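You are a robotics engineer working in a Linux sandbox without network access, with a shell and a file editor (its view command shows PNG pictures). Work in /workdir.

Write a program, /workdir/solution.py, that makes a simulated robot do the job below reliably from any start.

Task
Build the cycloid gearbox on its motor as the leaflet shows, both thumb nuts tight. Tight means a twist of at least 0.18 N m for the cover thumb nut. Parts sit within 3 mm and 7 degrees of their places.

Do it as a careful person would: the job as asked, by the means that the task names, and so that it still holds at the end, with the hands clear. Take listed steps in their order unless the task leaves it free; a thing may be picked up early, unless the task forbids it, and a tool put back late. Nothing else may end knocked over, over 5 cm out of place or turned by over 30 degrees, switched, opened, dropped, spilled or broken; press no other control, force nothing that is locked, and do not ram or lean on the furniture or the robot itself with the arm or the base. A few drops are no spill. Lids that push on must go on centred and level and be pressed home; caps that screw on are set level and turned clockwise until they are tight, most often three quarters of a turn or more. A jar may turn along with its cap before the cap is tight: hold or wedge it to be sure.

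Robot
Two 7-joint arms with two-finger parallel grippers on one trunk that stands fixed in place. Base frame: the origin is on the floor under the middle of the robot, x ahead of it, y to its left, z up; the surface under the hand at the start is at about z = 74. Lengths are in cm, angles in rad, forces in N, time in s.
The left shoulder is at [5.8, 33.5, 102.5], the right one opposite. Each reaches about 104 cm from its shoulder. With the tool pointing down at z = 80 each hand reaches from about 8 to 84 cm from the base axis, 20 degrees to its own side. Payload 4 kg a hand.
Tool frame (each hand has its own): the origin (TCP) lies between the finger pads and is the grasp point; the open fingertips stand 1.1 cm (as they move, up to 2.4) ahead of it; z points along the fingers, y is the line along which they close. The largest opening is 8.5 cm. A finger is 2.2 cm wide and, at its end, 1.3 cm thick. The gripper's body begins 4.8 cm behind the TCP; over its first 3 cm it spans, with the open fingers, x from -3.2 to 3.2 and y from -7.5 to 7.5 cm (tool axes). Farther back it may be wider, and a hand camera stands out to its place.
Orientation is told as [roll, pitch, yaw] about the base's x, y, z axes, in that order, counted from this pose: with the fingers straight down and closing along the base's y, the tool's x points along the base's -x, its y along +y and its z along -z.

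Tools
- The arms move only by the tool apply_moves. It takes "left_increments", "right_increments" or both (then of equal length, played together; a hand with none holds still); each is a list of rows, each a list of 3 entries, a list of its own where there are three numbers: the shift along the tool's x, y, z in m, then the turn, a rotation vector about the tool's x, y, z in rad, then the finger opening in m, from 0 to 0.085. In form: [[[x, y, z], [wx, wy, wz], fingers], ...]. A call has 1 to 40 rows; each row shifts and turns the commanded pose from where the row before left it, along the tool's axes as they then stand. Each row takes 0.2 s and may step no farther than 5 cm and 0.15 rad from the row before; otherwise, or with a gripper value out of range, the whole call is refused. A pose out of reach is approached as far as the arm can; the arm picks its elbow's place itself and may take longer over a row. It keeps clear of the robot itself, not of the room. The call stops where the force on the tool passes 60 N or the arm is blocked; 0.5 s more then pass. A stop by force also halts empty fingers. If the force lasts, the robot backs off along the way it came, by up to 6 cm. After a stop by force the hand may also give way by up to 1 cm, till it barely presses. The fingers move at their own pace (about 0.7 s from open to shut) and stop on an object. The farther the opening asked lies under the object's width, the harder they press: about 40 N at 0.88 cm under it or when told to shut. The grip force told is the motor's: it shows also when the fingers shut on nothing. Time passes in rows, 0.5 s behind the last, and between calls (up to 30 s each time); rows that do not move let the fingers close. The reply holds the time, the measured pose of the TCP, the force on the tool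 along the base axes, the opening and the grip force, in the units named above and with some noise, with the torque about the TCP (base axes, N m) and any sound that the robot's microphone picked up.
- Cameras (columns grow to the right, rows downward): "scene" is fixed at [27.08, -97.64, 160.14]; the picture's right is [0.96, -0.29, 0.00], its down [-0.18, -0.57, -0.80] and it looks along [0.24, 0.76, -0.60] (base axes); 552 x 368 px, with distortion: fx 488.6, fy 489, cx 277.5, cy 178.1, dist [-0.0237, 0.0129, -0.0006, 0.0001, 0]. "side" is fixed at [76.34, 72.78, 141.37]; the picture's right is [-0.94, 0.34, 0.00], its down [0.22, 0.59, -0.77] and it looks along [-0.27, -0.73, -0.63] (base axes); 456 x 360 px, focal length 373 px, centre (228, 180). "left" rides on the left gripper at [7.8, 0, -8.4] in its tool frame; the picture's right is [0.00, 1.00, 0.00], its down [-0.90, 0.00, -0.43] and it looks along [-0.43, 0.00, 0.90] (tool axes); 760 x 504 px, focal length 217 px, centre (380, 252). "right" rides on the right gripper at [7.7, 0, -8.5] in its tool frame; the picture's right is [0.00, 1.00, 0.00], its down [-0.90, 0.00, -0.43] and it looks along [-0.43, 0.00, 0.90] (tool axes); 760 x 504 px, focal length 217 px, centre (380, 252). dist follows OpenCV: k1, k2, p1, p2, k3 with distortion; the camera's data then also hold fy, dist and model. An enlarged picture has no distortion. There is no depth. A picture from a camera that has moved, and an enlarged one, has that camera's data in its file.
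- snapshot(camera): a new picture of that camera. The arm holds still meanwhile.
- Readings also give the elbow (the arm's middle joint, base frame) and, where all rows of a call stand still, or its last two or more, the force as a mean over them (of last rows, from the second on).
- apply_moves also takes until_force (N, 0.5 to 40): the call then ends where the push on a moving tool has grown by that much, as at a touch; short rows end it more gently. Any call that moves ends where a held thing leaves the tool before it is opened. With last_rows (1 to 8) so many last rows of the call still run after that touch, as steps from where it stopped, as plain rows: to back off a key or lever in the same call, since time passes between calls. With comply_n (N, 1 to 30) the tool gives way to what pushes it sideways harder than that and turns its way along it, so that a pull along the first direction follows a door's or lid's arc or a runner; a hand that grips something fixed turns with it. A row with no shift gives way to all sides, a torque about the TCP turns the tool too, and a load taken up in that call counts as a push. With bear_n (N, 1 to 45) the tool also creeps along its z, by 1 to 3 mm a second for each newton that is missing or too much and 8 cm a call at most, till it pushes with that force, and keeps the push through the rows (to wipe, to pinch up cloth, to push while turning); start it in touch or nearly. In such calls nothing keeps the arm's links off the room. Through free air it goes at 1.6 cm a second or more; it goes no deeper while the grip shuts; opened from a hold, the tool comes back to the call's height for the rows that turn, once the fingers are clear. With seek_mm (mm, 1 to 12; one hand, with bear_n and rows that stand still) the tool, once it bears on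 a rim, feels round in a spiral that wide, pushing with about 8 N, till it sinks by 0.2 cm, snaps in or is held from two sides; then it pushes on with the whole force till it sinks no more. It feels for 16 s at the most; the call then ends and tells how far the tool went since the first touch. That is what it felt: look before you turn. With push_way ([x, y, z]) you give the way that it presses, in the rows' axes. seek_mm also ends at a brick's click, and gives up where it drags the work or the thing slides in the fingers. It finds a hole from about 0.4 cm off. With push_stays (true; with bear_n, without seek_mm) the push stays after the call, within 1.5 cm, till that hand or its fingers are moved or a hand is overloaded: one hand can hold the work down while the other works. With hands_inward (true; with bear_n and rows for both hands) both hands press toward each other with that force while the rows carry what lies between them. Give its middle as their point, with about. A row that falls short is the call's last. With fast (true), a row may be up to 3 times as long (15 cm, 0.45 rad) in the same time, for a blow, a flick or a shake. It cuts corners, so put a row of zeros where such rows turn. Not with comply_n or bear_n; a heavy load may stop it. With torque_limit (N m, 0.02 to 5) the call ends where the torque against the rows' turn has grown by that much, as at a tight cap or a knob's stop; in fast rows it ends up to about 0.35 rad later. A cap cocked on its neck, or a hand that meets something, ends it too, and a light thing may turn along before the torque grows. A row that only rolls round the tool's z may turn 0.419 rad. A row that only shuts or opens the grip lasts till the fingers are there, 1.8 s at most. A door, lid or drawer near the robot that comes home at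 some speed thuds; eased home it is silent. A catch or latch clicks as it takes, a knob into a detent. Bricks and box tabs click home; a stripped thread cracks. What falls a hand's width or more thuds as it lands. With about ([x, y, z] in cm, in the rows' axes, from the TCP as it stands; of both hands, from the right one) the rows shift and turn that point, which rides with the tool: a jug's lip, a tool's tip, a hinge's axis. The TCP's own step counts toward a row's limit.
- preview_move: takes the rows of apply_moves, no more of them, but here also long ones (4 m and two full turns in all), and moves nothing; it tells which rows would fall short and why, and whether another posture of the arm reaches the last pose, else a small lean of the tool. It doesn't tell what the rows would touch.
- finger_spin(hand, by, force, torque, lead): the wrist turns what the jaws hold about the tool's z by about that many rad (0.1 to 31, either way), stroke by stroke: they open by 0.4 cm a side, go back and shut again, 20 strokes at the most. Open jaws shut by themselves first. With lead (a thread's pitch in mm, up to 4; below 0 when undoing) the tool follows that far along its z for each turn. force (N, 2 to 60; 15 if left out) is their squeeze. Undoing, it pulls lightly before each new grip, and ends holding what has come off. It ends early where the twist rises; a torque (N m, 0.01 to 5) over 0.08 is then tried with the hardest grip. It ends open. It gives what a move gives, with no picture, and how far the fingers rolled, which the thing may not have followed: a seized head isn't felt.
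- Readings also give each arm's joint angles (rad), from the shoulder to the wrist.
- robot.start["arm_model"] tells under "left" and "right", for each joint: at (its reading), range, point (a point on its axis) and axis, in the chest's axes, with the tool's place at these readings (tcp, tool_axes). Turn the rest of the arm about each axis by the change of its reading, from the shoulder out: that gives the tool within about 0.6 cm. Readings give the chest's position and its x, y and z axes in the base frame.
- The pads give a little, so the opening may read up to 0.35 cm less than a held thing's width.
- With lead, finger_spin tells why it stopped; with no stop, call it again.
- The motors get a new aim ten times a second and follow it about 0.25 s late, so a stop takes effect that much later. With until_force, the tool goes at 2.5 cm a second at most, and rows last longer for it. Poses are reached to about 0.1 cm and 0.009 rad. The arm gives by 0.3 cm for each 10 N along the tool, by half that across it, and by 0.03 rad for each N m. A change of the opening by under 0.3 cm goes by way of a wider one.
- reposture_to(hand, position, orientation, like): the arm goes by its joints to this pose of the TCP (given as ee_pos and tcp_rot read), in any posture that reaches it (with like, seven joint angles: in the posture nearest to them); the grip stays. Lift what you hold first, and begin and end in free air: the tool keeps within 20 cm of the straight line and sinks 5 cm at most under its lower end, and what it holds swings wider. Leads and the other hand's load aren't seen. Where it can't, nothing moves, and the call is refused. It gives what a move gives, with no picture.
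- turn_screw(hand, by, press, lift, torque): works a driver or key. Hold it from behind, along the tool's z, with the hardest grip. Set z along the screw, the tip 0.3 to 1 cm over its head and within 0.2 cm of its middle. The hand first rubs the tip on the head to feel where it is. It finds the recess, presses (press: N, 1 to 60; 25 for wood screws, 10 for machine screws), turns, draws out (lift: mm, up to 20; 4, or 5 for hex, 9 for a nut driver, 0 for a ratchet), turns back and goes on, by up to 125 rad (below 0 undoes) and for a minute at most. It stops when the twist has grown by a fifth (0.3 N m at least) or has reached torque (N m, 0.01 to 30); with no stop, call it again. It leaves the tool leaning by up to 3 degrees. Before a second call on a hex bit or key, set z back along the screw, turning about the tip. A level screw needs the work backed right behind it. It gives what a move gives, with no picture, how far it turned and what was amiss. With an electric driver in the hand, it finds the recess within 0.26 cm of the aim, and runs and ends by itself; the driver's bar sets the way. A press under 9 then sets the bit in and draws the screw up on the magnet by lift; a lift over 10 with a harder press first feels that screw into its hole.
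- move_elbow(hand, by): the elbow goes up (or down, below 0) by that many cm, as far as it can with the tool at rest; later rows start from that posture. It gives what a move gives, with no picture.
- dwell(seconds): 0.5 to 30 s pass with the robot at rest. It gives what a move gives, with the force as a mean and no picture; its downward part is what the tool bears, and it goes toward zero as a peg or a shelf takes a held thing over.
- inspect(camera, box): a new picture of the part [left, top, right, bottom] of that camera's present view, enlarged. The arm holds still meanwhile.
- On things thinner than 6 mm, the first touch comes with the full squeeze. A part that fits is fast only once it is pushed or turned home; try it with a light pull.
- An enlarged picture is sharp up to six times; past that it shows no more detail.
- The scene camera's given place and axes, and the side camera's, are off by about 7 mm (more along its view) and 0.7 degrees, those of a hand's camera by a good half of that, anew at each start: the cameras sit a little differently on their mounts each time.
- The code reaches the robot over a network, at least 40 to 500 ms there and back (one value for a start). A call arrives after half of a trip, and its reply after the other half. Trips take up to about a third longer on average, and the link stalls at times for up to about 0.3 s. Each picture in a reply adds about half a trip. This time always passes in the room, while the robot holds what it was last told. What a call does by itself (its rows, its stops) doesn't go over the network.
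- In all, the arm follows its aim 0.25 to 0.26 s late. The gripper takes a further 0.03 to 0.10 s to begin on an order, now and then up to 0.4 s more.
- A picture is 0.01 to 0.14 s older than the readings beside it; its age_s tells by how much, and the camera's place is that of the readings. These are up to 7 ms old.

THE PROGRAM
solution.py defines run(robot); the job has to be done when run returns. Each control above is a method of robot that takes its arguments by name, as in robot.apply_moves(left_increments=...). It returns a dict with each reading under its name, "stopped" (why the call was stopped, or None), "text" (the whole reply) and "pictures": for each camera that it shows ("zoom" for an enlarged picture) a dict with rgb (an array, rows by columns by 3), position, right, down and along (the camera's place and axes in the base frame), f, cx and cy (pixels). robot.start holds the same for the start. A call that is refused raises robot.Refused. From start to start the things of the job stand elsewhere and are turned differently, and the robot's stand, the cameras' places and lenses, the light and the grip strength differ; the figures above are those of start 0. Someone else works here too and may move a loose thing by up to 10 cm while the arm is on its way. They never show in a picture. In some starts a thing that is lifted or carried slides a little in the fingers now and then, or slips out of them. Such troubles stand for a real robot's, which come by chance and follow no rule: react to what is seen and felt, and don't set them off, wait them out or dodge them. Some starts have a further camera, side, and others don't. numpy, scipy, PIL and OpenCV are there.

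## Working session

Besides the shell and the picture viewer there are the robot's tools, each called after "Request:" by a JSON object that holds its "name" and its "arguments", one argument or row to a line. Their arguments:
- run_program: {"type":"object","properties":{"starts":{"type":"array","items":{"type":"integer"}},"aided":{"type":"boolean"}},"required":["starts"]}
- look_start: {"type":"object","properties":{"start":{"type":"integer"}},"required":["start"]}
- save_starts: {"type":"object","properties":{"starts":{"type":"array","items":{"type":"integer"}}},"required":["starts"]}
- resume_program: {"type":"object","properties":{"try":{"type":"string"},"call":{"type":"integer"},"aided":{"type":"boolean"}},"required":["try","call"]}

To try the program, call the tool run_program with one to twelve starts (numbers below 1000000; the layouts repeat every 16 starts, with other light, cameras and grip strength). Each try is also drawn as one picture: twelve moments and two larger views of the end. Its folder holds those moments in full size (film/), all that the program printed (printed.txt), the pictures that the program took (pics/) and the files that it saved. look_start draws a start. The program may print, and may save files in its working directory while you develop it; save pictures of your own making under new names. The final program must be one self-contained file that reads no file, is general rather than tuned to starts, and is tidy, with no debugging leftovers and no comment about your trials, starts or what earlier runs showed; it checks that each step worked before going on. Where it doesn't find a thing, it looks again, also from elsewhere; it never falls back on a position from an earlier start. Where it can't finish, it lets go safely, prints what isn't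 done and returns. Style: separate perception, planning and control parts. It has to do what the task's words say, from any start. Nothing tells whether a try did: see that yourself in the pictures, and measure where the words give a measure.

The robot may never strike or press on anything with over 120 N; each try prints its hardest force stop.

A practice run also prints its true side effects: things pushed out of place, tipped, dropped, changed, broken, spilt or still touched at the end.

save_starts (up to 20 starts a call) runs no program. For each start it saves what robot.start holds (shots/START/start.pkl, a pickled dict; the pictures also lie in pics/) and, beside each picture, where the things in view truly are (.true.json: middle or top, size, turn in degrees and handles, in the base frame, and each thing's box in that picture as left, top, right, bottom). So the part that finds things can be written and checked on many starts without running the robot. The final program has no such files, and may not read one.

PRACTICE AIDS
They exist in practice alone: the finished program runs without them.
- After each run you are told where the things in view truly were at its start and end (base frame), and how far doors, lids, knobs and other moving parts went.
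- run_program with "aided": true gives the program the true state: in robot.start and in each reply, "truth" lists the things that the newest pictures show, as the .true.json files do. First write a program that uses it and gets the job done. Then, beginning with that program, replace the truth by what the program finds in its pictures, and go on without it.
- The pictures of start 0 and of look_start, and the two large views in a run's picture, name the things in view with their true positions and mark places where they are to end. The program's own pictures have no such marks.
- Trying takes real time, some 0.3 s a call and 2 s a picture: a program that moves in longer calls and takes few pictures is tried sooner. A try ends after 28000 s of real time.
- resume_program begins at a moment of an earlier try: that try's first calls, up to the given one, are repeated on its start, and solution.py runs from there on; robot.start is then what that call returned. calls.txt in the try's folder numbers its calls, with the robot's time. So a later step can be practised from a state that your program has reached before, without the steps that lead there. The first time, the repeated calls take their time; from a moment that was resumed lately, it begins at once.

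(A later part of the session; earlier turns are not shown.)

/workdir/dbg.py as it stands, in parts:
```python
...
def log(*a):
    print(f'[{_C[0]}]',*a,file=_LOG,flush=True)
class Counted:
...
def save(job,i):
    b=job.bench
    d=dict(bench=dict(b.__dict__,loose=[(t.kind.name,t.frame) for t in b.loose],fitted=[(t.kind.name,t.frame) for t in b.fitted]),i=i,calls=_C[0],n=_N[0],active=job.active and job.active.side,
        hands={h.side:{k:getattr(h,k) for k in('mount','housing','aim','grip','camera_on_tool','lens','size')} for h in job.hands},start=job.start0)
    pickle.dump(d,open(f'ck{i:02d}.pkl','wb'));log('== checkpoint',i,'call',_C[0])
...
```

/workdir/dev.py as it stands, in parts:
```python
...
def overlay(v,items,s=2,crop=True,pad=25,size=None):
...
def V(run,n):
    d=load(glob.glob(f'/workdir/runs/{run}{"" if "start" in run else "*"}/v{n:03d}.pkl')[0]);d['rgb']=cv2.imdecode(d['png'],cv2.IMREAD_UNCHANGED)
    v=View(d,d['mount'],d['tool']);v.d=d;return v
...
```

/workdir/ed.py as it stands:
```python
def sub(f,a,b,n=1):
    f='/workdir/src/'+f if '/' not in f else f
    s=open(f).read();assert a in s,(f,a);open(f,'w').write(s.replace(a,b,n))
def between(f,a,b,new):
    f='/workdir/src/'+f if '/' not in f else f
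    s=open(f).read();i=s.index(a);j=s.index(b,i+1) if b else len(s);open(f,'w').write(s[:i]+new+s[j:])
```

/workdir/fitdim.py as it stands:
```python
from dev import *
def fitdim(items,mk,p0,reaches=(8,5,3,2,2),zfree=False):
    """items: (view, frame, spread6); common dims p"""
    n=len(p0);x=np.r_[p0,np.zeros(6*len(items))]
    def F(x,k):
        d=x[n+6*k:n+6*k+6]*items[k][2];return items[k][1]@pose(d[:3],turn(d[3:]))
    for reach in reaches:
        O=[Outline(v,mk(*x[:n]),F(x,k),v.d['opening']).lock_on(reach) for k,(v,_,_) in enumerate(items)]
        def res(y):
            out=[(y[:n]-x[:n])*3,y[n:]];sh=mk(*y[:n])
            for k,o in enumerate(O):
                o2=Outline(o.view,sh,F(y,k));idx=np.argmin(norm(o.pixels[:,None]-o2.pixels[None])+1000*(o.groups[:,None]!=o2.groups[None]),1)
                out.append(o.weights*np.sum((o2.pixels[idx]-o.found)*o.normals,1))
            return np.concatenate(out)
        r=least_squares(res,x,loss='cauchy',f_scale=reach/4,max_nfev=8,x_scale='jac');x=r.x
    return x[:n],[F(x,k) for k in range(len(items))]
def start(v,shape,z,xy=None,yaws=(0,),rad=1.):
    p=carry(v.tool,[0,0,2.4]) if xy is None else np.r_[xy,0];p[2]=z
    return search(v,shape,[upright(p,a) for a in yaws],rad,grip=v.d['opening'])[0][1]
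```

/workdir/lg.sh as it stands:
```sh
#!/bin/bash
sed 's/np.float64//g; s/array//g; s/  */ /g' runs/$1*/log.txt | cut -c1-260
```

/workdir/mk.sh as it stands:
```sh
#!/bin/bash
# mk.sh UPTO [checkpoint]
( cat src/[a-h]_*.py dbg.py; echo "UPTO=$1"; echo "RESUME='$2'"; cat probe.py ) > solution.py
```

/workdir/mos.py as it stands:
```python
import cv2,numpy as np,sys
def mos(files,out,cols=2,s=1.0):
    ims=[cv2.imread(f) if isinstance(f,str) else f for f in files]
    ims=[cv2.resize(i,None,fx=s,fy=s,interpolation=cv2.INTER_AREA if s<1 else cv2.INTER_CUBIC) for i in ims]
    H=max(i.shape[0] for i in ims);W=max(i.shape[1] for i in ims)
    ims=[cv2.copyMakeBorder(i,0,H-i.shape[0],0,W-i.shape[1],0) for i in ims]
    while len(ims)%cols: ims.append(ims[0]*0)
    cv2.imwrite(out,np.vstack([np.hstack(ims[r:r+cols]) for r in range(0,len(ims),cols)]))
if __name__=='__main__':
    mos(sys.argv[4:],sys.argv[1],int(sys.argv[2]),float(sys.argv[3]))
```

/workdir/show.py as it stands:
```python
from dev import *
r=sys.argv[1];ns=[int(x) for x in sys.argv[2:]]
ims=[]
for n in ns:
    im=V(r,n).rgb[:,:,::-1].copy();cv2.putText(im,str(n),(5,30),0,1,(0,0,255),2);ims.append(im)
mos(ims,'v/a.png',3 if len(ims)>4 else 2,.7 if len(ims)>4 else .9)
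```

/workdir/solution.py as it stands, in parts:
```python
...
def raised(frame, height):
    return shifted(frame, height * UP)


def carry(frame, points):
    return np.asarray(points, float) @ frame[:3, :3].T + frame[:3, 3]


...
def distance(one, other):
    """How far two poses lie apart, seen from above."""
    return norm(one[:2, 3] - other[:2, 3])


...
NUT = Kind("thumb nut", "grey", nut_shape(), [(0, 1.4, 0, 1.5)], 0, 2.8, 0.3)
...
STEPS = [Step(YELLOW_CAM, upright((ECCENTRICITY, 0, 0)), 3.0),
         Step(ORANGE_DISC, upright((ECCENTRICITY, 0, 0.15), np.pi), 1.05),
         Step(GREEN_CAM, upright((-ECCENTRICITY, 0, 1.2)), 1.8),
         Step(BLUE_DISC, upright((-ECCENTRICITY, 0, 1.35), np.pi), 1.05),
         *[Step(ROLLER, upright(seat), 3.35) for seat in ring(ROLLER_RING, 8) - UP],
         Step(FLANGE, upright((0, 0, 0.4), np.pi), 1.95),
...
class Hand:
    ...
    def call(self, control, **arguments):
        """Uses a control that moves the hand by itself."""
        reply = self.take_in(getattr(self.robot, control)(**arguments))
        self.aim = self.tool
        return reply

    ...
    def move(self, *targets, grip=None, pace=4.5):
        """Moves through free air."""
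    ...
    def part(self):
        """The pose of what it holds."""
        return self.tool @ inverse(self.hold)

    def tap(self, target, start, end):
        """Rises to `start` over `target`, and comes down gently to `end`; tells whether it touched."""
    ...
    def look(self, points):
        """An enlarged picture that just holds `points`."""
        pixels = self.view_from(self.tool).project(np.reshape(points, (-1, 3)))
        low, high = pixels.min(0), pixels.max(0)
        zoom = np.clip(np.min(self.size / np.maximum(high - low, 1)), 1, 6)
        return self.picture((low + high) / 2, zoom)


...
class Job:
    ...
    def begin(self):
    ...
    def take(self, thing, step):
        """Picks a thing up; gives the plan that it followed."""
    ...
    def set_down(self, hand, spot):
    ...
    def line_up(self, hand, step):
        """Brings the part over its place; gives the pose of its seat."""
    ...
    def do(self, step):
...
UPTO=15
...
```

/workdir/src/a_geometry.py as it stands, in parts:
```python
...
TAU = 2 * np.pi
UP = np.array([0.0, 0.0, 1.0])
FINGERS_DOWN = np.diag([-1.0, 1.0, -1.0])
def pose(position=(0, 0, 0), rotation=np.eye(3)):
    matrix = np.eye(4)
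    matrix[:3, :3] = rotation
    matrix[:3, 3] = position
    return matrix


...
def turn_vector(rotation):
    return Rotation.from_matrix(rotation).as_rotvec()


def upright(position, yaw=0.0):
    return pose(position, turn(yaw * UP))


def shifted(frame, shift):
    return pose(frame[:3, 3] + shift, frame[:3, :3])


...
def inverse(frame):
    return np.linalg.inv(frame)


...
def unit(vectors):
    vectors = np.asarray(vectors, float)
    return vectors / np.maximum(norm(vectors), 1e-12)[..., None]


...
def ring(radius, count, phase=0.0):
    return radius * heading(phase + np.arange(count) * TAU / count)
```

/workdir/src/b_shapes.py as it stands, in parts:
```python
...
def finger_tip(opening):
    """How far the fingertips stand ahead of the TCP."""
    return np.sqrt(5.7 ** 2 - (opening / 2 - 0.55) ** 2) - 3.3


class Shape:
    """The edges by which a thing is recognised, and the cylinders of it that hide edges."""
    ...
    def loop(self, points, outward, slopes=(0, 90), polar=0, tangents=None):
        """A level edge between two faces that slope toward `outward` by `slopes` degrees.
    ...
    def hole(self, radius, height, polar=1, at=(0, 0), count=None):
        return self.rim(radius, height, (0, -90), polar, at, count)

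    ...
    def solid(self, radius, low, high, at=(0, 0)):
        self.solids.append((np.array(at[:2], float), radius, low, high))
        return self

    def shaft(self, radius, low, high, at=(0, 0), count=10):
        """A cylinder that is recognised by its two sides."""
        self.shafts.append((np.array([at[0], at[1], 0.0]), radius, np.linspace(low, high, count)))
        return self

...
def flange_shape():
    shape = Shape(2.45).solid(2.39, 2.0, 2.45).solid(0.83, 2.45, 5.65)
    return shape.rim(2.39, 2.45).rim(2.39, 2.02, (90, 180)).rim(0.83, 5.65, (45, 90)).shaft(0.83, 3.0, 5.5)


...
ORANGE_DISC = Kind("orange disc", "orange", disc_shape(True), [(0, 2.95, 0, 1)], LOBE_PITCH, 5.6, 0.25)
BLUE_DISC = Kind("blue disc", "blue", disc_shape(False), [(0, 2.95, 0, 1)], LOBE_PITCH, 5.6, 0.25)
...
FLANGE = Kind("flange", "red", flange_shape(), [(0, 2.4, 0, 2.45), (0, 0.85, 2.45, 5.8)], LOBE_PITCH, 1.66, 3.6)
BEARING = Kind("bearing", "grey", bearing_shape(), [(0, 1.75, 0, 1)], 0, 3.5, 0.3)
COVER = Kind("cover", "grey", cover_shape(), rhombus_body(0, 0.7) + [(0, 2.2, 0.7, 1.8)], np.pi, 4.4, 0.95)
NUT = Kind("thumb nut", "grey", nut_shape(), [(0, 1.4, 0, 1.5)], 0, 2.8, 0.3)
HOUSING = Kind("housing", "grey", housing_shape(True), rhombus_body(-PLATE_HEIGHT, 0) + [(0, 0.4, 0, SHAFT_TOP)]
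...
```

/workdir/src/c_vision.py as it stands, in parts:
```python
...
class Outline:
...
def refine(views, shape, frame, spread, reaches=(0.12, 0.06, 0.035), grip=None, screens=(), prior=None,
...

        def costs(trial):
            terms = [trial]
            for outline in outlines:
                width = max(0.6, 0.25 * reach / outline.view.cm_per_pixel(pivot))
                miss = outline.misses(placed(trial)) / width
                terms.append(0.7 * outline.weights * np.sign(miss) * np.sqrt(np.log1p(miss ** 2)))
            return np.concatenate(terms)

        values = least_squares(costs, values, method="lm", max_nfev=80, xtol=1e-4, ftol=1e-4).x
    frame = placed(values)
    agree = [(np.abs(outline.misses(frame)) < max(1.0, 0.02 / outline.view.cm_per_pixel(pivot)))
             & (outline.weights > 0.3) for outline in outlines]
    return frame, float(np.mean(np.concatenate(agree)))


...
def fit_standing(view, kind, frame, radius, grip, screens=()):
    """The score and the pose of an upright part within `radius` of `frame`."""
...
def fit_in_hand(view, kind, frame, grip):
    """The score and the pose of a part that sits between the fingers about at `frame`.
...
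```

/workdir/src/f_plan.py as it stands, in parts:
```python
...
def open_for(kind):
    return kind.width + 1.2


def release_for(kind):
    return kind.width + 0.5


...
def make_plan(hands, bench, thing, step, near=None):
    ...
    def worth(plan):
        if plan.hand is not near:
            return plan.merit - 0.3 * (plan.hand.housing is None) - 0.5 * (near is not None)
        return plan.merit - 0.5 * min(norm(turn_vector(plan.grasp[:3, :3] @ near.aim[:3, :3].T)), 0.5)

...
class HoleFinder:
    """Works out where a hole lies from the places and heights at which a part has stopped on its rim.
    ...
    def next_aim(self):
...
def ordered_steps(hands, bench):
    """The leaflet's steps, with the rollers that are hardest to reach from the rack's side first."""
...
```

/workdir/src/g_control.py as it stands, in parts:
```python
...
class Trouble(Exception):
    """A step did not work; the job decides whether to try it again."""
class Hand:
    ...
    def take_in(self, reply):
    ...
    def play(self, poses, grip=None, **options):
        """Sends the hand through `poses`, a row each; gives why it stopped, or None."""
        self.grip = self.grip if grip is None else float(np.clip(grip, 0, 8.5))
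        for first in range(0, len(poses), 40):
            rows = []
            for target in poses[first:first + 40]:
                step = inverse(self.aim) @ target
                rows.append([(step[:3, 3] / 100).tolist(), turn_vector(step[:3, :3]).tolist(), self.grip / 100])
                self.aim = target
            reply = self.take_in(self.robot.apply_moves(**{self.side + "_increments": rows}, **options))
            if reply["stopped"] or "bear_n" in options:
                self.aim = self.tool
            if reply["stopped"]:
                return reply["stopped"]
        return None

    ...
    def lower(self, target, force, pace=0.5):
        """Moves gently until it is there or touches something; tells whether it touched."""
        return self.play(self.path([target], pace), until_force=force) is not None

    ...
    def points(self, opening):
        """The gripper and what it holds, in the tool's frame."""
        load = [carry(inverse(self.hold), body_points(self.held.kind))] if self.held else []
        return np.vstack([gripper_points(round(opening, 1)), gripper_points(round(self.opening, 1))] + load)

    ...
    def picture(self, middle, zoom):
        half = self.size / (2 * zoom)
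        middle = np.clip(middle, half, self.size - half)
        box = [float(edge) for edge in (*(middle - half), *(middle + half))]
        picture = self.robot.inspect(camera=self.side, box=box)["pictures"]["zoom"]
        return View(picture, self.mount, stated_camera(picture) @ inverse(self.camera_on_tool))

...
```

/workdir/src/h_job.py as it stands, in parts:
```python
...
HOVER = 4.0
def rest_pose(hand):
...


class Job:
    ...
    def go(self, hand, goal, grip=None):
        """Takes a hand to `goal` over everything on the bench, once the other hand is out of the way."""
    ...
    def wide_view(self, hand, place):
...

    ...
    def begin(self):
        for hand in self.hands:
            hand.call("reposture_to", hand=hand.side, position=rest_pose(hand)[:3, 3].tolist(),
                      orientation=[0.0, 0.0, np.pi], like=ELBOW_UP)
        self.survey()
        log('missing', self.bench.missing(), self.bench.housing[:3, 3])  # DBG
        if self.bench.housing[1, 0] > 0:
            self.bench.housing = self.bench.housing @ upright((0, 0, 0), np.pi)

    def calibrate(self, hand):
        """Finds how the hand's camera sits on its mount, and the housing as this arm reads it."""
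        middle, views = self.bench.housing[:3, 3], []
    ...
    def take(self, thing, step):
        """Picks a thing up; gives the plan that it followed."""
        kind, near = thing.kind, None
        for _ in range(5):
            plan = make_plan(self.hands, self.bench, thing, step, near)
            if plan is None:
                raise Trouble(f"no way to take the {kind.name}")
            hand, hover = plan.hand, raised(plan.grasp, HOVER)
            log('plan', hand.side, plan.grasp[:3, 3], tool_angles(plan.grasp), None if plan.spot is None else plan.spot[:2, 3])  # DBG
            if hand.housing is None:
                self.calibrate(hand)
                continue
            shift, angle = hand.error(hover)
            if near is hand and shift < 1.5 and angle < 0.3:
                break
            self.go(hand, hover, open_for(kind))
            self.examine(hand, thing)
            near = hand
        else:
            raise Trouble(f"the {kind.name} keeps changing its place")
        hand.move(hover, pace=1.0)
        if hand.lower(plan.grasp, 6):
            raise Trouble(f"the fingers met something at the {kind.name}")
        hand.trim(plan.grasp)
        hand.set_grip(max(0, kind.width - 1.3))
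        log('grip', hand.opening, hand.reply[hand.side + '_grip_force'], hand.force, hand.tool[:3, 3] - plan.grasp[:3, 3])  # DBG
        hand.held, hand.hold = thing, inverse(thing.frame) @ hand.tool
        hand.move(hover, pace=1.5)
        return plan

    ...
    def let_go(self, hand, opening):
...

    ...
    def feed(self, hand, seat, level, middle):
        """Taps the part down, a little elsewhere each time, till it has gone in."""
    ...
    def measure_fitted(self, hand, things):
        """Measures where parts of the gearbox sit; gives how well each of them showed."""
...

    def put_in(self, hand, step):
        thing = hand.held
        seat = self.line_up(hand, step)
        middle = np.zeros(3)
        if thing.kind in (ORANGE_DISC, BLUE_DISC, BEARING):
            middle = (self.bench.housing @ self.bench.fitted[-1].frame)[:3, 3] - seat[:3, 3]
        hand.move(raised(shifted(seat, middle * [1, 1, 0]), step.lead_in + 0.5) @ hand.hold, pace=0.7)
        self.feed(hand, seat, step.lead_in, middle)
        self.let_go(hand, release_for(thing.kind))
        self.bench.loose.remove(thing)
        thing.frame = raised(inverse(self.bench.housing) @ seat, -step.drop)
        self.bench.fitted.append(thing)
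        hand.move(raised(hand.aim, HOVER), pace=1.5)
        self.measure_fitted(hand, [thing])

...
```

View /workdir/v/a.png

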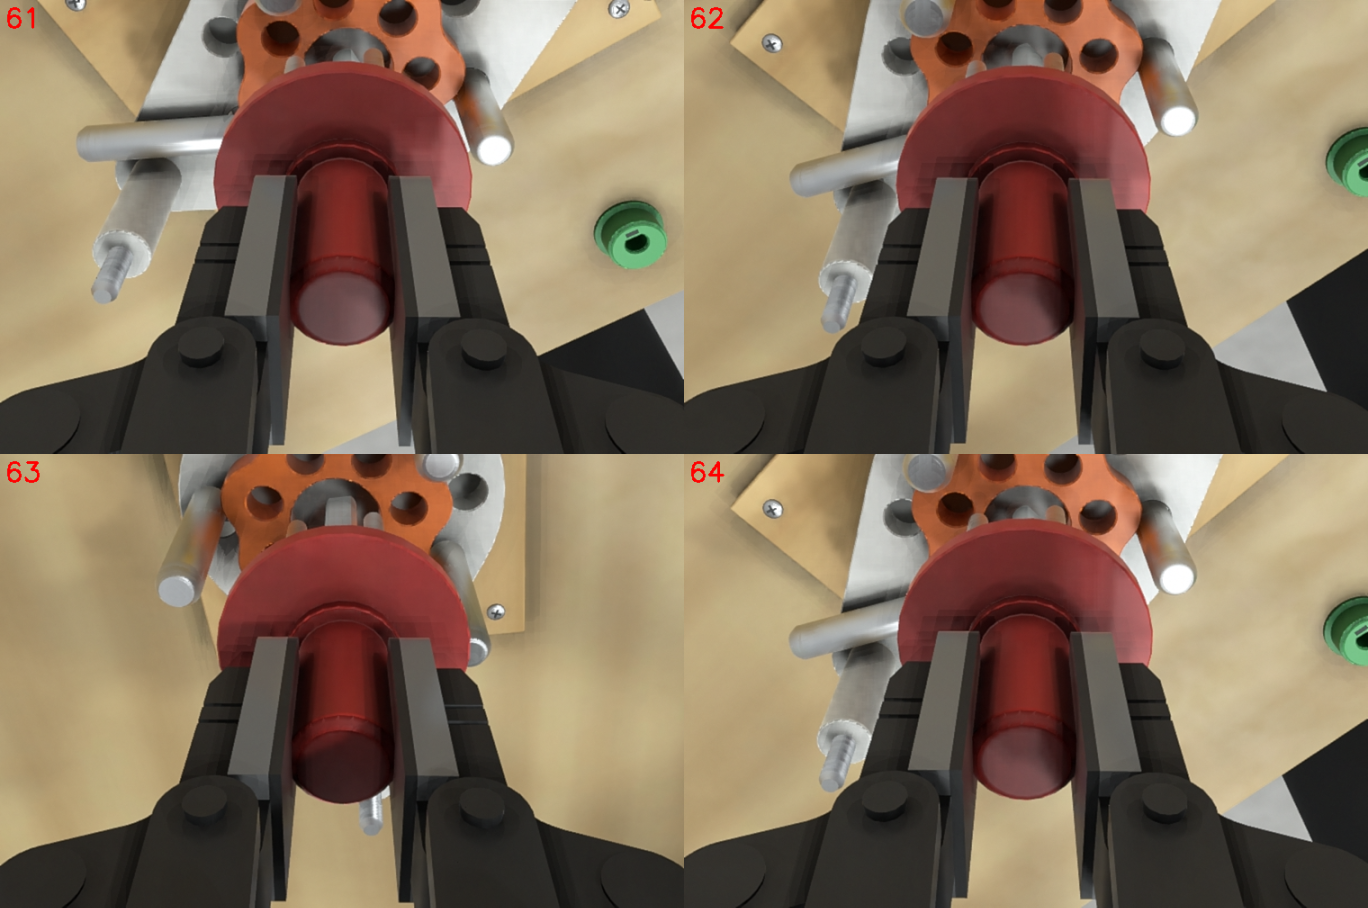

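```bash
cd /workdir; python3 - <<'E'
from ed import *
between('b_shapes.py','    def loop(self','    def hole(','''    def loop(self, points, outward, slopes=(0, 90), polar=0, skyline=False):
        """A level edge between two faces that slope toward `outward` by `slopes` degrees.

        `polar` is 1 where the outward side is the brighter one, -1 where it is the darker.
        A `skyline` edge counts only where it stands against the background."""
        faces = [np.sin(a) * outward + np.cos(a) * UP for a in np.radians(slopes)]
        self.loops.append((points, outward, faces, polar, skyline))
        return self

    def rim(self, radius, height, slopes=(0, 90), polar=0, at=(0, 0), count=None, skyline=False):
        outward = ring(1.0, count or int(np.clip(40 * radius, 16, 64)))
        return self.loop(radius * outward + [at[0], at[1], height], outward, slopes, polar, skyline)

''')
between('b_shapes.py','        for points, tangents, outward, faces, polar in self.loops','        for at, radius, heights in self.shafts','''        for points, outward, faces, polar, skyline in self.loops:
            facing = np.sum(np.array(faces) * unit(eye - points), -1)
            seen = (facing.max(0) > 0.08) & ((facing.min(0) < 0.05) | (not skyline))
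            found.append((points[seen], np.cross(UP, outward[seen]), outward[seen], np.full(seen.sum(), polar)))
''')
between('b_shapes.py','def flange_shape','def flange_pins','''def flange_shape():
    shape = Shape(2.45).solid(2.39, 2.0, 2.45).solid(0.83, 2.45, 5.65).shaft(0.84, 3.0, 5.5)
    shape.rim(2.39, 2.45).rim(2.39, 2.02, (90, 180)).rim(1.08, 2.65, (0, 90))
    return shape.rim(0.83, 5.66, (45, 90), count=64, skyline=True).rim(0.7, 5.8, (0, 45), count=64, skyline=True)


''')
E
cat > t23.py <<'E'
from dev import *
from fitdim import fitdim
ims=[]
for r,n in (('016',61),('017',61),('017',62),('017',63),('017',64)):
    v=V(r,n);f=v.tool@pose([0,0,finger_tip(1.66)+3.6],FINGERS_DOWN)
    s,g=fit_in_hand(v,FLANGE,f,1.69);h=inverse(f)@g
    print(s,h[:3,3],turn_vector(h[:3,:3]))
    ims.append(overlay(v,[(FLANGE.shape,g,1.69)],s=3,size=700))
v=V('016',60);s,g=fit_standing(v,FLANGE,upright([59.76,38.623,73.961]),1,v.d['opening']);print(s,g[:3,3])
ims.append(overlay(v,[(FLANGE.shape,g,v.d['opening'])],s=3,size=700))
mos([ims[0],ims[3],ims[5]],'v/a.png',3,.75)
E
python3 t23.py
```

```text
0.7804415739035304 [-0.084 -0.028  0.   ] [0.    0.003 0.11 ]
0.7161045328776041 [-0.021 -0.026  0.   ] [-0.    -0.001  0.1  ]
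0.7264776102701823 [-0.015 -0.028  0.   ] [-0.    -0.002  0.1  ]
0.7337940071202531 [-0.005 -0.02   0.   ] [-0.    -0.007  0.11 ]
0.7262604268391927 [ 0. -0. -0.] [-0.   -0.    0.12]
0.7135224605630512 [59.759 38.625 73.961]
```

View /workdir/v/a.png

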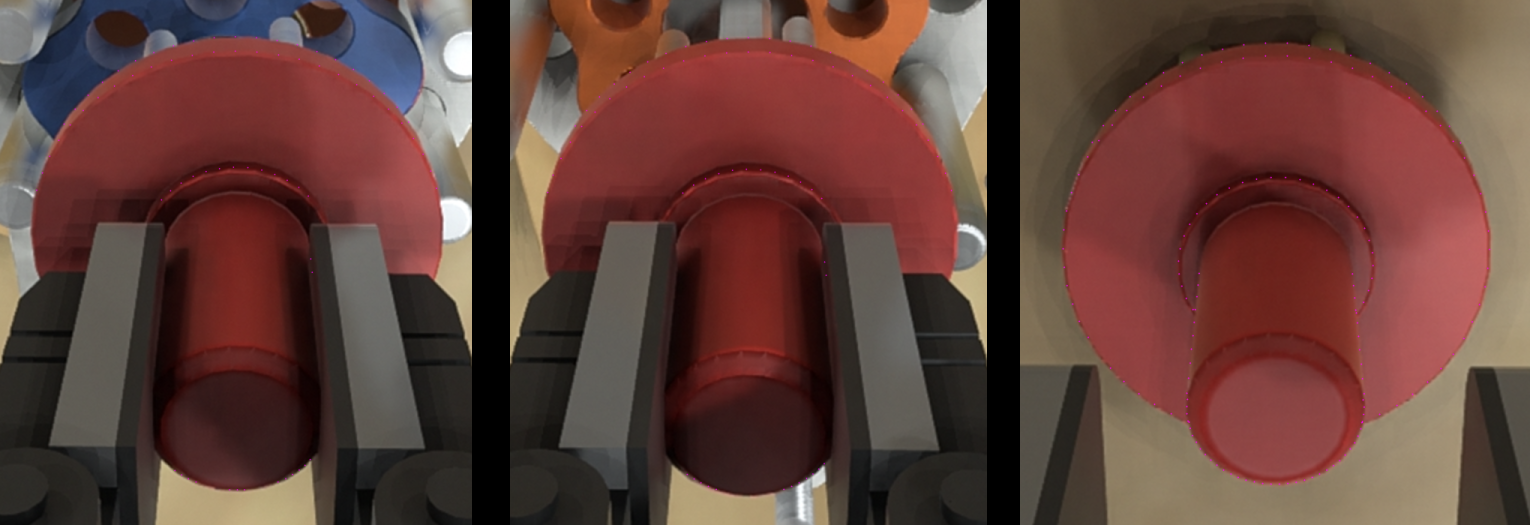

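```bash
cd /workdir; python3 - <<'E'
from ed import *
sub('c_vision.py','''        def costs(trial):
            terms = [trial]
''','''        def costs(change):
            trial = values + change
            terms = [trial]
''')
sub('c_vision.py','values = least_squares(costs, values, method','values = values + least_squares(costs, np.zeros(6), method')
E
cat > probe_nut.py <<'E'
def run(robot):
    robot=Counted(robot)
    job=Job(robot);job.start0=robot.start;job.begin()
    job.do(STEPS[14]);save(job,15)
    step=STEPS[15]
    while True:
        thing=min((t for t in job.bench.loose if t.kind is NUT),key=lambda t:distance(t.frame,job.bench.housing@step.seat))
        plan=job.take(thing,step);hand=plan.hand
        if plan.spot is None: break
        job.set_down(hand,plan.spot)
    seat=job.line_up(hand,step)
    hand.move(raised(seat,1.5)@hand.hold,pace=.7)
    st=lambda:(hand.part[:3,3]-seat[:3,3],hand.force,hand.reply[hand.side+'_wrist_torque'],hand.opening,hand.reply['stopped'])
    for k in range(4):
        hand.tap(seat@hand.hold,1.3,-.3);log('tap',*st())
    hand.look(carry(seat,ring(2.5,12)))
    for k in range(4):
        hand.call('finger_spin',hand=hand.side,by=12.6,force=15,torque=.25,lead=1.0);log('spin',*st());log(hand.reply['text'].split('chest axes')[1])
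        hand.look(carry(seat,ring(2.5,12)))
E
(cat src/[a-h]_*.py dbg.py probe_nut.py) > solution.py
```

```text
(no output)
```

Request:
{"name": "run_program", "arguments": {
  "starts": [0]
}}

```text
start 0: the program crashed; ended at 173 s after 79 calls; force stops 0; side effects: none; picture: runs/018_start0/film.png
truly, at the start (base frame, cm): yellow cam middle [71.2, -3.4, 74.6], turned -17.0 degrees; orange lobed disc middle [55.8, 7.6, 74.5], turned -151.0 degrees; green cam middle [44.6, -10.2, 74.6], turned -2.0 degrees; blue lobed disc middle [49.3, 23.2, 74.5], turned -172.0 degrees; ring roller middle [46.0, -24.9, 76.9], turned -71.0 degrees; ring roller middle [47.3, -28.9, 76.9], turned -71.0 degrees; ring roller middle [48.6, -32.9, 76.9], turned -71.0 degrees; ring roller middle [50.0, -36.9, 76.9], turned -71.0 degrees; ring roller middle [50.7, -23.3, 76.9], turned -71.0 degrees; ring roller middle [52.0, -27.3, 76.9], turned -71.0 degrees; ring roller middle [53.4, -31.3, 76.9], turned -71.0 degrees; ring roller middle [54.7, -35.3, 76.9], turned -71.0 degrees; output flange middle [59.8, 38.6, 76.9], turned 89.0 degrees; ball bearing middle [64.2, -19.1, 74.5], turned -109.0 degrees; gearbox cover middle [76.2, -24.8, 74.9], turned 56.0 degrees; cover thumb nut middle [55.9, 21.9, 74.7], turned 172.0 degrees
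truly, at the end (base frame, cm): yellow cam middle [71.2, -3.4, 74.6], turned -17.0 degrees; orange lobed disc middle [55.8, 7.6, 74.5], turned -151.0 degrees; green cam middle [44.6, -10.2, 74.6], turned -2.0 degrees; blue lobed disc middle [49.3, 23.2, 74.5], turned -172.0 degrees; ring roller middle [46.0, -24.9, 76.9], turned -71.0 degrees; ring roller middle [47.3, -28.9, 76.9], turned -71.0 degrees; ring roller middle [48.6, -32.9, 76.9], turned -71.0 degrees; ring roller middle [50.0, -36.9, 76.9], turned -71.0 degrees; ring roller middle [50.7, -23.3, 76.9], turned -71.0 degrees; ring roller middle [52.0, -27.3, 76.9], turned -71.0 degrees; ring roller middle [53.4, -31.3, 76.9], turned -71.0 degrees; ring roller middle [54.7, -35.3, 76.9], turned -71.0 degrees; output flange middle [59.8, 38.6, 76.9], turned 89.0 degrees; ball bearing middle [64.2, -19.1, 74.5], turned -109.0 degrees; gearbox cover middle [58.5, -6.0, 84.8], turned 90.0 degrees; cover thumb nut middle [55.9, 21.9, 74.7], turned 172.0 degrees
Traceback (most recent call last):
  File "solution.py", line 1518, in run
    plan=job.take(thing,step);hand=plan.hand
  File "solution.py", line 1354, in take
    self.calibrate(hand)
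    ~~~~~~~~~~~~~~^^^^^^
  File "solution.py", line 1329, in calibrate
    raise Trouble(f"the {hand.side} camera could not be calibrated")
<run_path>.Trouble: the left camera could not be calibrated
```

```bash
cd /workdir; ./lg.sh 018 | cut -c1-250
```

```text
[15] missing [] [58.677 -5.951 80.2 ]
[15] plan right [ 76.703 -24.945 77.205] ((-2.9670597283903604), ([ 0.017, -0.098, 0. ])) [ 72. -30.]
[32] calib right 8 [-0.177 0.127 0.761 0. -0.001 -0.001] [58.257 -5.96 80.126] -1.5693532523861418 0.6009248668469171
[32] plan right [ 76.703 -24.945 77.205] ((-2.9670597283903604), ([ 0.017, -0.098, 0. ])) [ 72. -30.]
[34] examine 15 cover 0.58 [ 76.045 -24.775 73.926] 56.4
[34] plan right [ 75.996 -24.784 77.131] ((-2.9670597283903604), ([ 0.017, -0.098, 0. ])) [ 72. -30.]
[39] grip 4.29 39.0 [-0.6 -0.2 2.5] [0.054 0.104 0.169]
[42] down True [-0.031 -0.016 -0.03 ] [-0.7 0.2 -1. ]
[44] plan right [ 71.969 -30.016 77.001] ((-2.967059728390361), ([ 0., -0., 0.])) None
[46] examine 16 cover 0.69 [ 71.961 -29.858 73.926] 59.8
[46] plan right [ 71.961 -29.858 77.031] ((-2.967059728390361), ([ 0., -0., 0.])) None
[54] grip 4.31 39.5 [-0.1 -0.3 1.8] [ 0.049 -0.052 0.119]
[57] hold 17 0.61 [ 0.042 -0.087 0. 0. 0. 0.029] 4.27
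[59] tap [0. 0.] [ 0.068 0.01 -0.019] True [0.3 0. 0.1] [0.003 0.003 0.002]
[62] fitted 18 cover 0.60 [0.027 0.08 3.75 ] -0.3
[62] == checkpoint 15 call 62
[62] plan left [56.429 21.423 76.636] ((2.792526803190927), ([ 0., -0., 0.])) [51. 15.]
[79] calib left 8 [0. 0. 0. 0. 0. 0.] [58.257 -5.96 80.126] -1.5693532523861418 inf
```

```bash
cd /workdir; python3 - <<'E'
from ed import *
sub('h_job.py','''            if hand.housing is None:
                self.calibrate(hand)
                continue
''','')
sub('h_job.py','''            self.bench.housing = self.bench.housing @ upright((0, 0, 0), np.pi)
''','''            self.bench.housing = self.bench.housing @ upright((0, 0, 0), np.pi)
        for hand in self.hands[::-1]:
            self.calibrate(hand)
''')
sub('f_plan.py',"plan.merit - 0.3 * (plan.hand.housing is None) - 0.5","plan.merit - 0.5")
E
(cat src/[a-h]_*.py dbg.py probe_nut.py) > solution.py; python3 show.py 018 15 16 17 18
```

```text
(no output)
```

Request:
{"name": "run_program", "arguments": {
  "starts": [0]
}}

```text
start 0: the program ran to its end; ended at 421 s after 132 calls; force stops 0; side effects: none; picture: runs/019_start0/film.png
truly, at the start (base frame, cm): yellow cam middle [71.2, -3.4, 74.6], turned -17.0 degrees; orange lobed disc middle [55.8, 7.6, 74.5], turned -151.0 degrees; green cam middle [44.6, -10.2, 74.6], turned -2.0 degrees; blue lobed disc middle [49.3, 23.2, 74.5], turned -172.0 degrees; ring roller middle [46.0, -24.9, 76.9], turned -71.0 degrees; ring roller middle [47.3, -28.9, 76.9], turned -71.0 degrees; ring roller middle [48.6, -32.9, 76.9], turned -71.0 degrees; ring roller middle [50.0, -36.9, 76.9], turned -71.0 degrees; ring roller middle [50.7, -23.3, 76.9], turned -71.0 degrees; ring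 roller middle [52.0, -27.3, 76.9], turned -71.0 degrees; ring roller middle [53.4, -31.3, 76.9], turned -71.0 degrees; ring roller middle [54.7, -35.3, 76.9], turned -71.0 degrees; output flange middle [59.8, 38.6, 76.9], turned 89.0 degrees; ball bearing middle [64.2, -19.1, 74.5], turned -109.0 degrees; gearbox cover middle [76.2, -24.8, 74.9], turned 56.0 degrees; cover thumb nut middle [55.9, 21.9, 74.7], turned 172.0 degrees
truly, at the end (base frame, cm): yellow cam middle [71.2, -3.4, 74.6], turned -17.0 degrees; orange lobed disc middle [55.8, 7.6, 74.5], turned -151.0 degrees; green cam middle [44.6, -10.2, 74.6], turned -2.0 degrees; blue lobed disc middle [49.3, 23.2, 74.5], turned -172.0 degrees; ring roller middle [46.0, -24.9, 76.9], turned -71.0 degrees; ring roller middle [47.3, -28.9, 76.9], turned -71.0 degrees; ring roller middle [48.6, -32.9, 76.9], turned -71.0 degrees; ring roller middle [50.0, -36.9, 76.9], turned -71.0 degrees; ring roller middle [50.7, -23.3, 76.9], turned -71.0 degrees; ring roller middle [52.0, -27.3, 76.9], turned -71.0 degrees; ring roller middle [53.4, -31.3, 76.9], turned -71.0 degrees; ring roller middle [54.7, -35.3, 76.9], turned -71.0 degrees; output flange middle [59.8, 38.6, 76.9], turned 89.0 degrees; ball bearing middle [64.2, -19.1, 74.5], turned -109.0 degrees; gearbox cover middle [58.4, -6.0, 84.8], turned 89.0 degrees; cover thumb nut middle [58.4, -12.4, 85.4], turned 117.0 degrees
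```

```bash
cd /workdir; ./lg.sh 019 | cut -c1-250 | tail -42
```

```text
[62] plan right [ 76.022 -24.771 77.118] ((-2.9670597283903604), ([ 0.017, -0.098, 0. ])) [ 72. -30.]
[68] grip 4.3 39.8 [-0.9 -0.1 2.2] [-0.012 0.021 0.122]
[71] down True [-0.029 0.012 -0.01 ] [ 0.4 -0.4 0.7]
[73] plan right [ 71.971 -29.988 77.009] ((-2.967059728390361), ([ 0., -0., 0.])) None
[75] examine 24 cover 0.71 [ 72.01 -29.885 73.913] 60.0
[75] plan right [ 72.01 -29.885 77.019] ((-2.967059728390361), ([ 0., -0., 0.])) None
[81] grip 4.33 39.7 [ 0.6 0.5 -0.4] [ 0.01 0.015 -0.049]
[84] hold 25 0.64 [ 0.071 -0.175 -0.001 0. 0. -0.011] 4.33
[86] tap [0. 0.] [-0.004 0.032 -0.03 ] True [-1.4 -0.1 0.2] [ 0.001 -0.001 0.002]
[89] fitted 26 cover 0.60 [0.069 0.009 3.75 ] -0.4
[89] == checkpoint 15 call 89
[89] plan left [56.528 21.409 76.636] ((2.792526803190927), ([ 0., -0., 0.])) [51. 15.]
[92] examine 27 thumb nut 0.72 [55.847 21.992 73.911] -0.0
[92] plan left [55.847 21.992 76.547] ((2.792526803190927), ([ 0., -0., 0.])) [51. 15.]
[96] grip 2.69 40.1 [-0.5 -0.2 -0.1] [-0.017 0.028 0.013]
[99] down True [-0.064 0.135 0.02 ] [0.1 0.6 0.3]
[101] plan right [50.936 15.135 76.567] ((-2.0943951023931957), ([ 0., -0., 0.])) None
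[106] examine 28 thumb nut 0.77 [50.877 15.108 73.913] 0.0
[106] plan right [50.877 15.108 76.549] ((-2.0943951023931957), ([ 0., -0., 0.])) None
[115] grip 2.73 39.8 [-1. 0.3 0.1] [-0.037 -0.008 -0.079]
[118] hold 29 0.74 [ 0. -0.105 -0. -0. 0. 0. ] 2.73
[120] tap [-0.032 0.013 0.81 ] [-0.1 -0.5 0.7] [0.07, 0.05, 0.0] 2.68 stopped in row 10 (right hand): the force on the tool changed by as much as was asked; the commanded pose now lies on the row's line, as far along as the tool got
[121] tap [-0.005 -0.033 0.58 ] [ 0.7 0.6 -0.4] [0.03, 0.01, -0.01] 2.68 stopped in row 10 (right hand): the force on the tool changed by as much as was asked; the commanded pose now lies on the row's line, as far along as the tool got
[122] tap [-0.007 -0.035 0.58 ] [-0.6 0. -0.7] [-0.02, -0.01, -0.02] 2.68 stopped in row 2 (right hand): the force on the tool changed by as much as was asked; the commanded pose now lies on the row's line, as far along as the tool got
[123] tap [-0.007 -0.035 0.58 ] [-0.5 1.1 -0.4] [-0.03, -0.02, -0.01] 2.68 stopped in row 1 (right hand): the force on the tool changed by as much as was asked; the commanded pose now lies on the row's line, as far along as the tool got
[125] spin [ 0.139 -0.128 0.481] [-0.1 -0.3 -0.3] [0.03, -0.02, -0.03] 4.07 None
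[125] : [[1.0, 0.0, 0.0], [0.0, 1.0, 0.0], [0.0, 0.0, 1.0]]
fingers rolled: 12.601
strokes: 5
[127] spin [ 0.178 -0.104 0.369] [-0.1 1.2 -0.2] [-0.02, 0.02, 0.03] 4.07 None
[127] : [[1.0, 0.0, 0.0], [0.0, 1.0, 0.0], [0.0, 0.0, 1.0]]
fingers rolled: 12.601
strokes: 5
[129] spin [ 0.198 -0.057 0.15 ] [ 0.6 0.8 -0.9] [0.01, 0.01, -0.03] 4.07 None
[129] : [[1.0, 0.0, 0.0], [0.0, 1.0, 0.0], [0.0, 0.0, 1.0]]
fingers rolled: 12.601
strokes: 5
[131] spin [0.205 0.086 0.151] [-0.2 0.3 -0.1] [0.0, 0.01, -0.02] 4.07 the twist at the wrist rose to the torque asked for
[131] : [[1.0, 0.0, 0.0], [0.0, 1.0, 0.0], [0.0, 0.0, 1.0]]
fingers rolled: 0.192
strokes: 2
stopped: the twist at the wrist rose to the torque asked for
```

View /workdir/v/a.png

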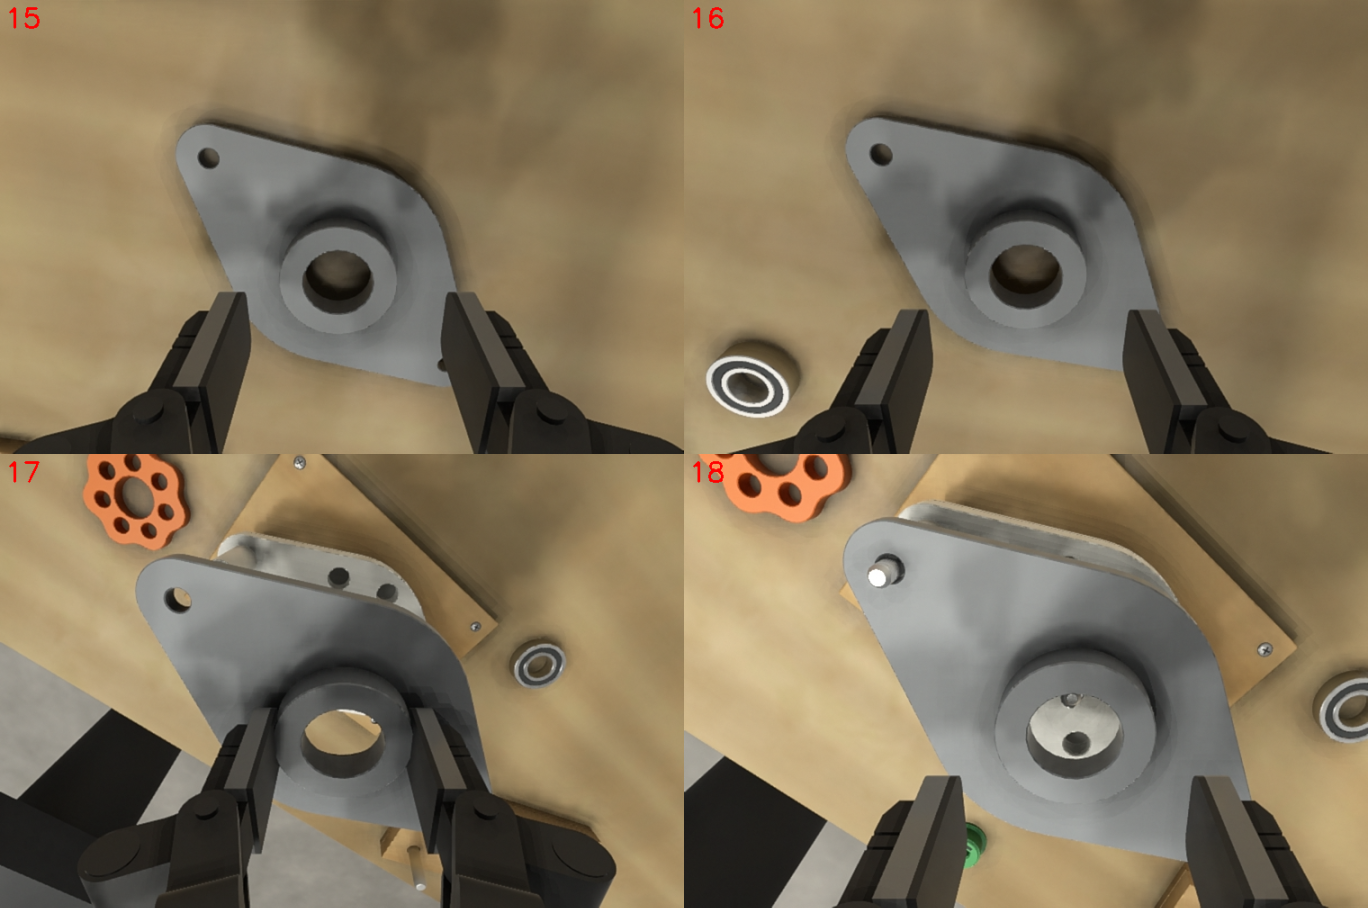

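```bash
cd /workdir; python3 - <<'E'
from ed import *
sub('b_shapes.py','0, 2.8, 0.3)','0, 2.75, 0.3)')
sub('b_shapes.py','np.pi, 4.4, 0.95)','np.pi, 4.35, 1.0)')
between('h_job.py',"    def put_in",None,'''    def thread(self, hand, seat, level):
        """Sets a nut on its stud, till a light pull no longer lifts it, and turns it tight."""
        finder = HoleFinder(np.zeros(3), hand.tool[:3, 0])
        for _ in range(25):
            hand.tap(shifted(seat, finder.next_aim()) @ hand.hold, level + 0.35, 0.0)
            finder.stops.append(hand.part[:3, 3] - seat[:3, 3])
            level = max(stop[2] for stop in finder.stops)
            log('  tap', finder.stops[-1], hand.force)  # DBG
            if hand.lower(raised(hand.aim, 0.45), 4, 0.15):
                break
        else:
            raise Trouble("the thumb nut does not take the thread")
        grasp, hand.held = seat @ hand.hold, None
        for turns in range(6):
            reply = hand.call("finger_spin", hand=hand.side, by=2.5 * TAU, force=15, torque=0.3, lead=1.0)
            hand.grip = hand.opening
            log('  spin', hand.part[:3, 3] - seat[:3, 3], reply['stopped'], reply['text'].split('fingers rolled')[1][:24].split())  # DBG
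            if reply["stopped"]:
                return
            over = seat[:3, 3] + max(0.0, finder.stops[-1][2] - 0.25 * (turns + 1)) * UP
            hand.move(shifted(hand.aim, over + (grasp[2, 3] - seat[2, 3]) * UP - hand.aim[:3, 3]))
        raise Trouble("the thumb nut does not come tight")

    def put_in(self, hand, step):
        thing = hand.held
        seat = self.line_up(hand, step)
        middle = np.zeros(3)
        if thing.kind in (ORANGE_DISC, BLUE_DISC, BEARING):
            middle = (self.bench.housing @ self.bench.fitted[-1].frame)[:3, 3] - seat[:3, 3]
        hand.move(raised(shifted(seat, middle * [1, 1, 0]), step.lead_in + 0.5) @ hand.hold, pace=0.7)
        if thing.kind is NUT:
            self.thread(hand, seat, step.lead_in)
        else:
            self.feed(hand, seat, step.lead_in, middle)
            self.let_go(hand, release_for(thing.kind))
        self.bench.loose.remove(thing)
        thing.frame = raised(inverse(self.bench.housing) @ seat, -step.drop)
        self.bench.fitted.append(thing)
        hand.move(raised(hand.aim, HOVER), pace=1.5)
        self.measure_fitted(hand, [thing])

    def do(self, step):
        for _ in range(6):
            thing = min((thing for thing in self.bench.loose if thing.kind is step.kind),
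                        key=lambda thing: distance(thing.frame, self.bench.housing @ step.seat))
            try:
                plan = self.take(thing, step)
                if plan.spot is None:
                    return self.put_in(plan.hand, step)
                self.set_down(plan.hand, plan.spot)
            except Trouble as trouble:
                hand = self.active
                log('TROUBLE', trouble, hand.tool[:3, 3], hand.opening)  # DBG
                hand.picture(hand.size / 2, 1.0)  # DBG
                if hand.held and hand.opening > 0.6 * thing.kind.width:
                    raise
                place = (hand.tool if hand.held else thing.frame)[:3, 3]
                self.let_go(hand, open_for(thing.kind))
                hand.move(raised(hand.aim, HOVER))
                if thing not in self.bench.take_in([self.wide_view(hand, place)]):
                    raise
        raise Trouble(f"the {step.kind.name} could not be fitted")


''')
sub('g_control.py','''            if reply["stopped"]:
                return''','''            if reply["stopped"] and 'as much as was asked' not in reply["stopped"]: log('STOP', reply["stopped"], self.opening, self.tool[:3, 3])  # DBG
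            if 'sound' in reply['text'] or 'heard' in reply['text']: log('SOUND', reply['text'][-200:])  # DBG
            if reply["stopped"]:
                return''')
E
cat > probe.py <<'E'
def run(robot):
    robot=Counted(robot)
    t0=_time.time()
    job=Job(robot);job.start0=robot.start;job.begin()
    steps=ordered_steps(job.hands,job.bench)
    try:
        for k in range(UPTO):
            log('== step',k,round(_time.time()-t0))
            job.do(steps[k])
        job.go(job.active,rest_pose(job.active))
        log('DONE',round(_time.time()-t0))
    except Trouble as e:
        log('GAVE UP',e);print('gave up',e)
E
./mk.sh 17
```

```text
(no output)
```

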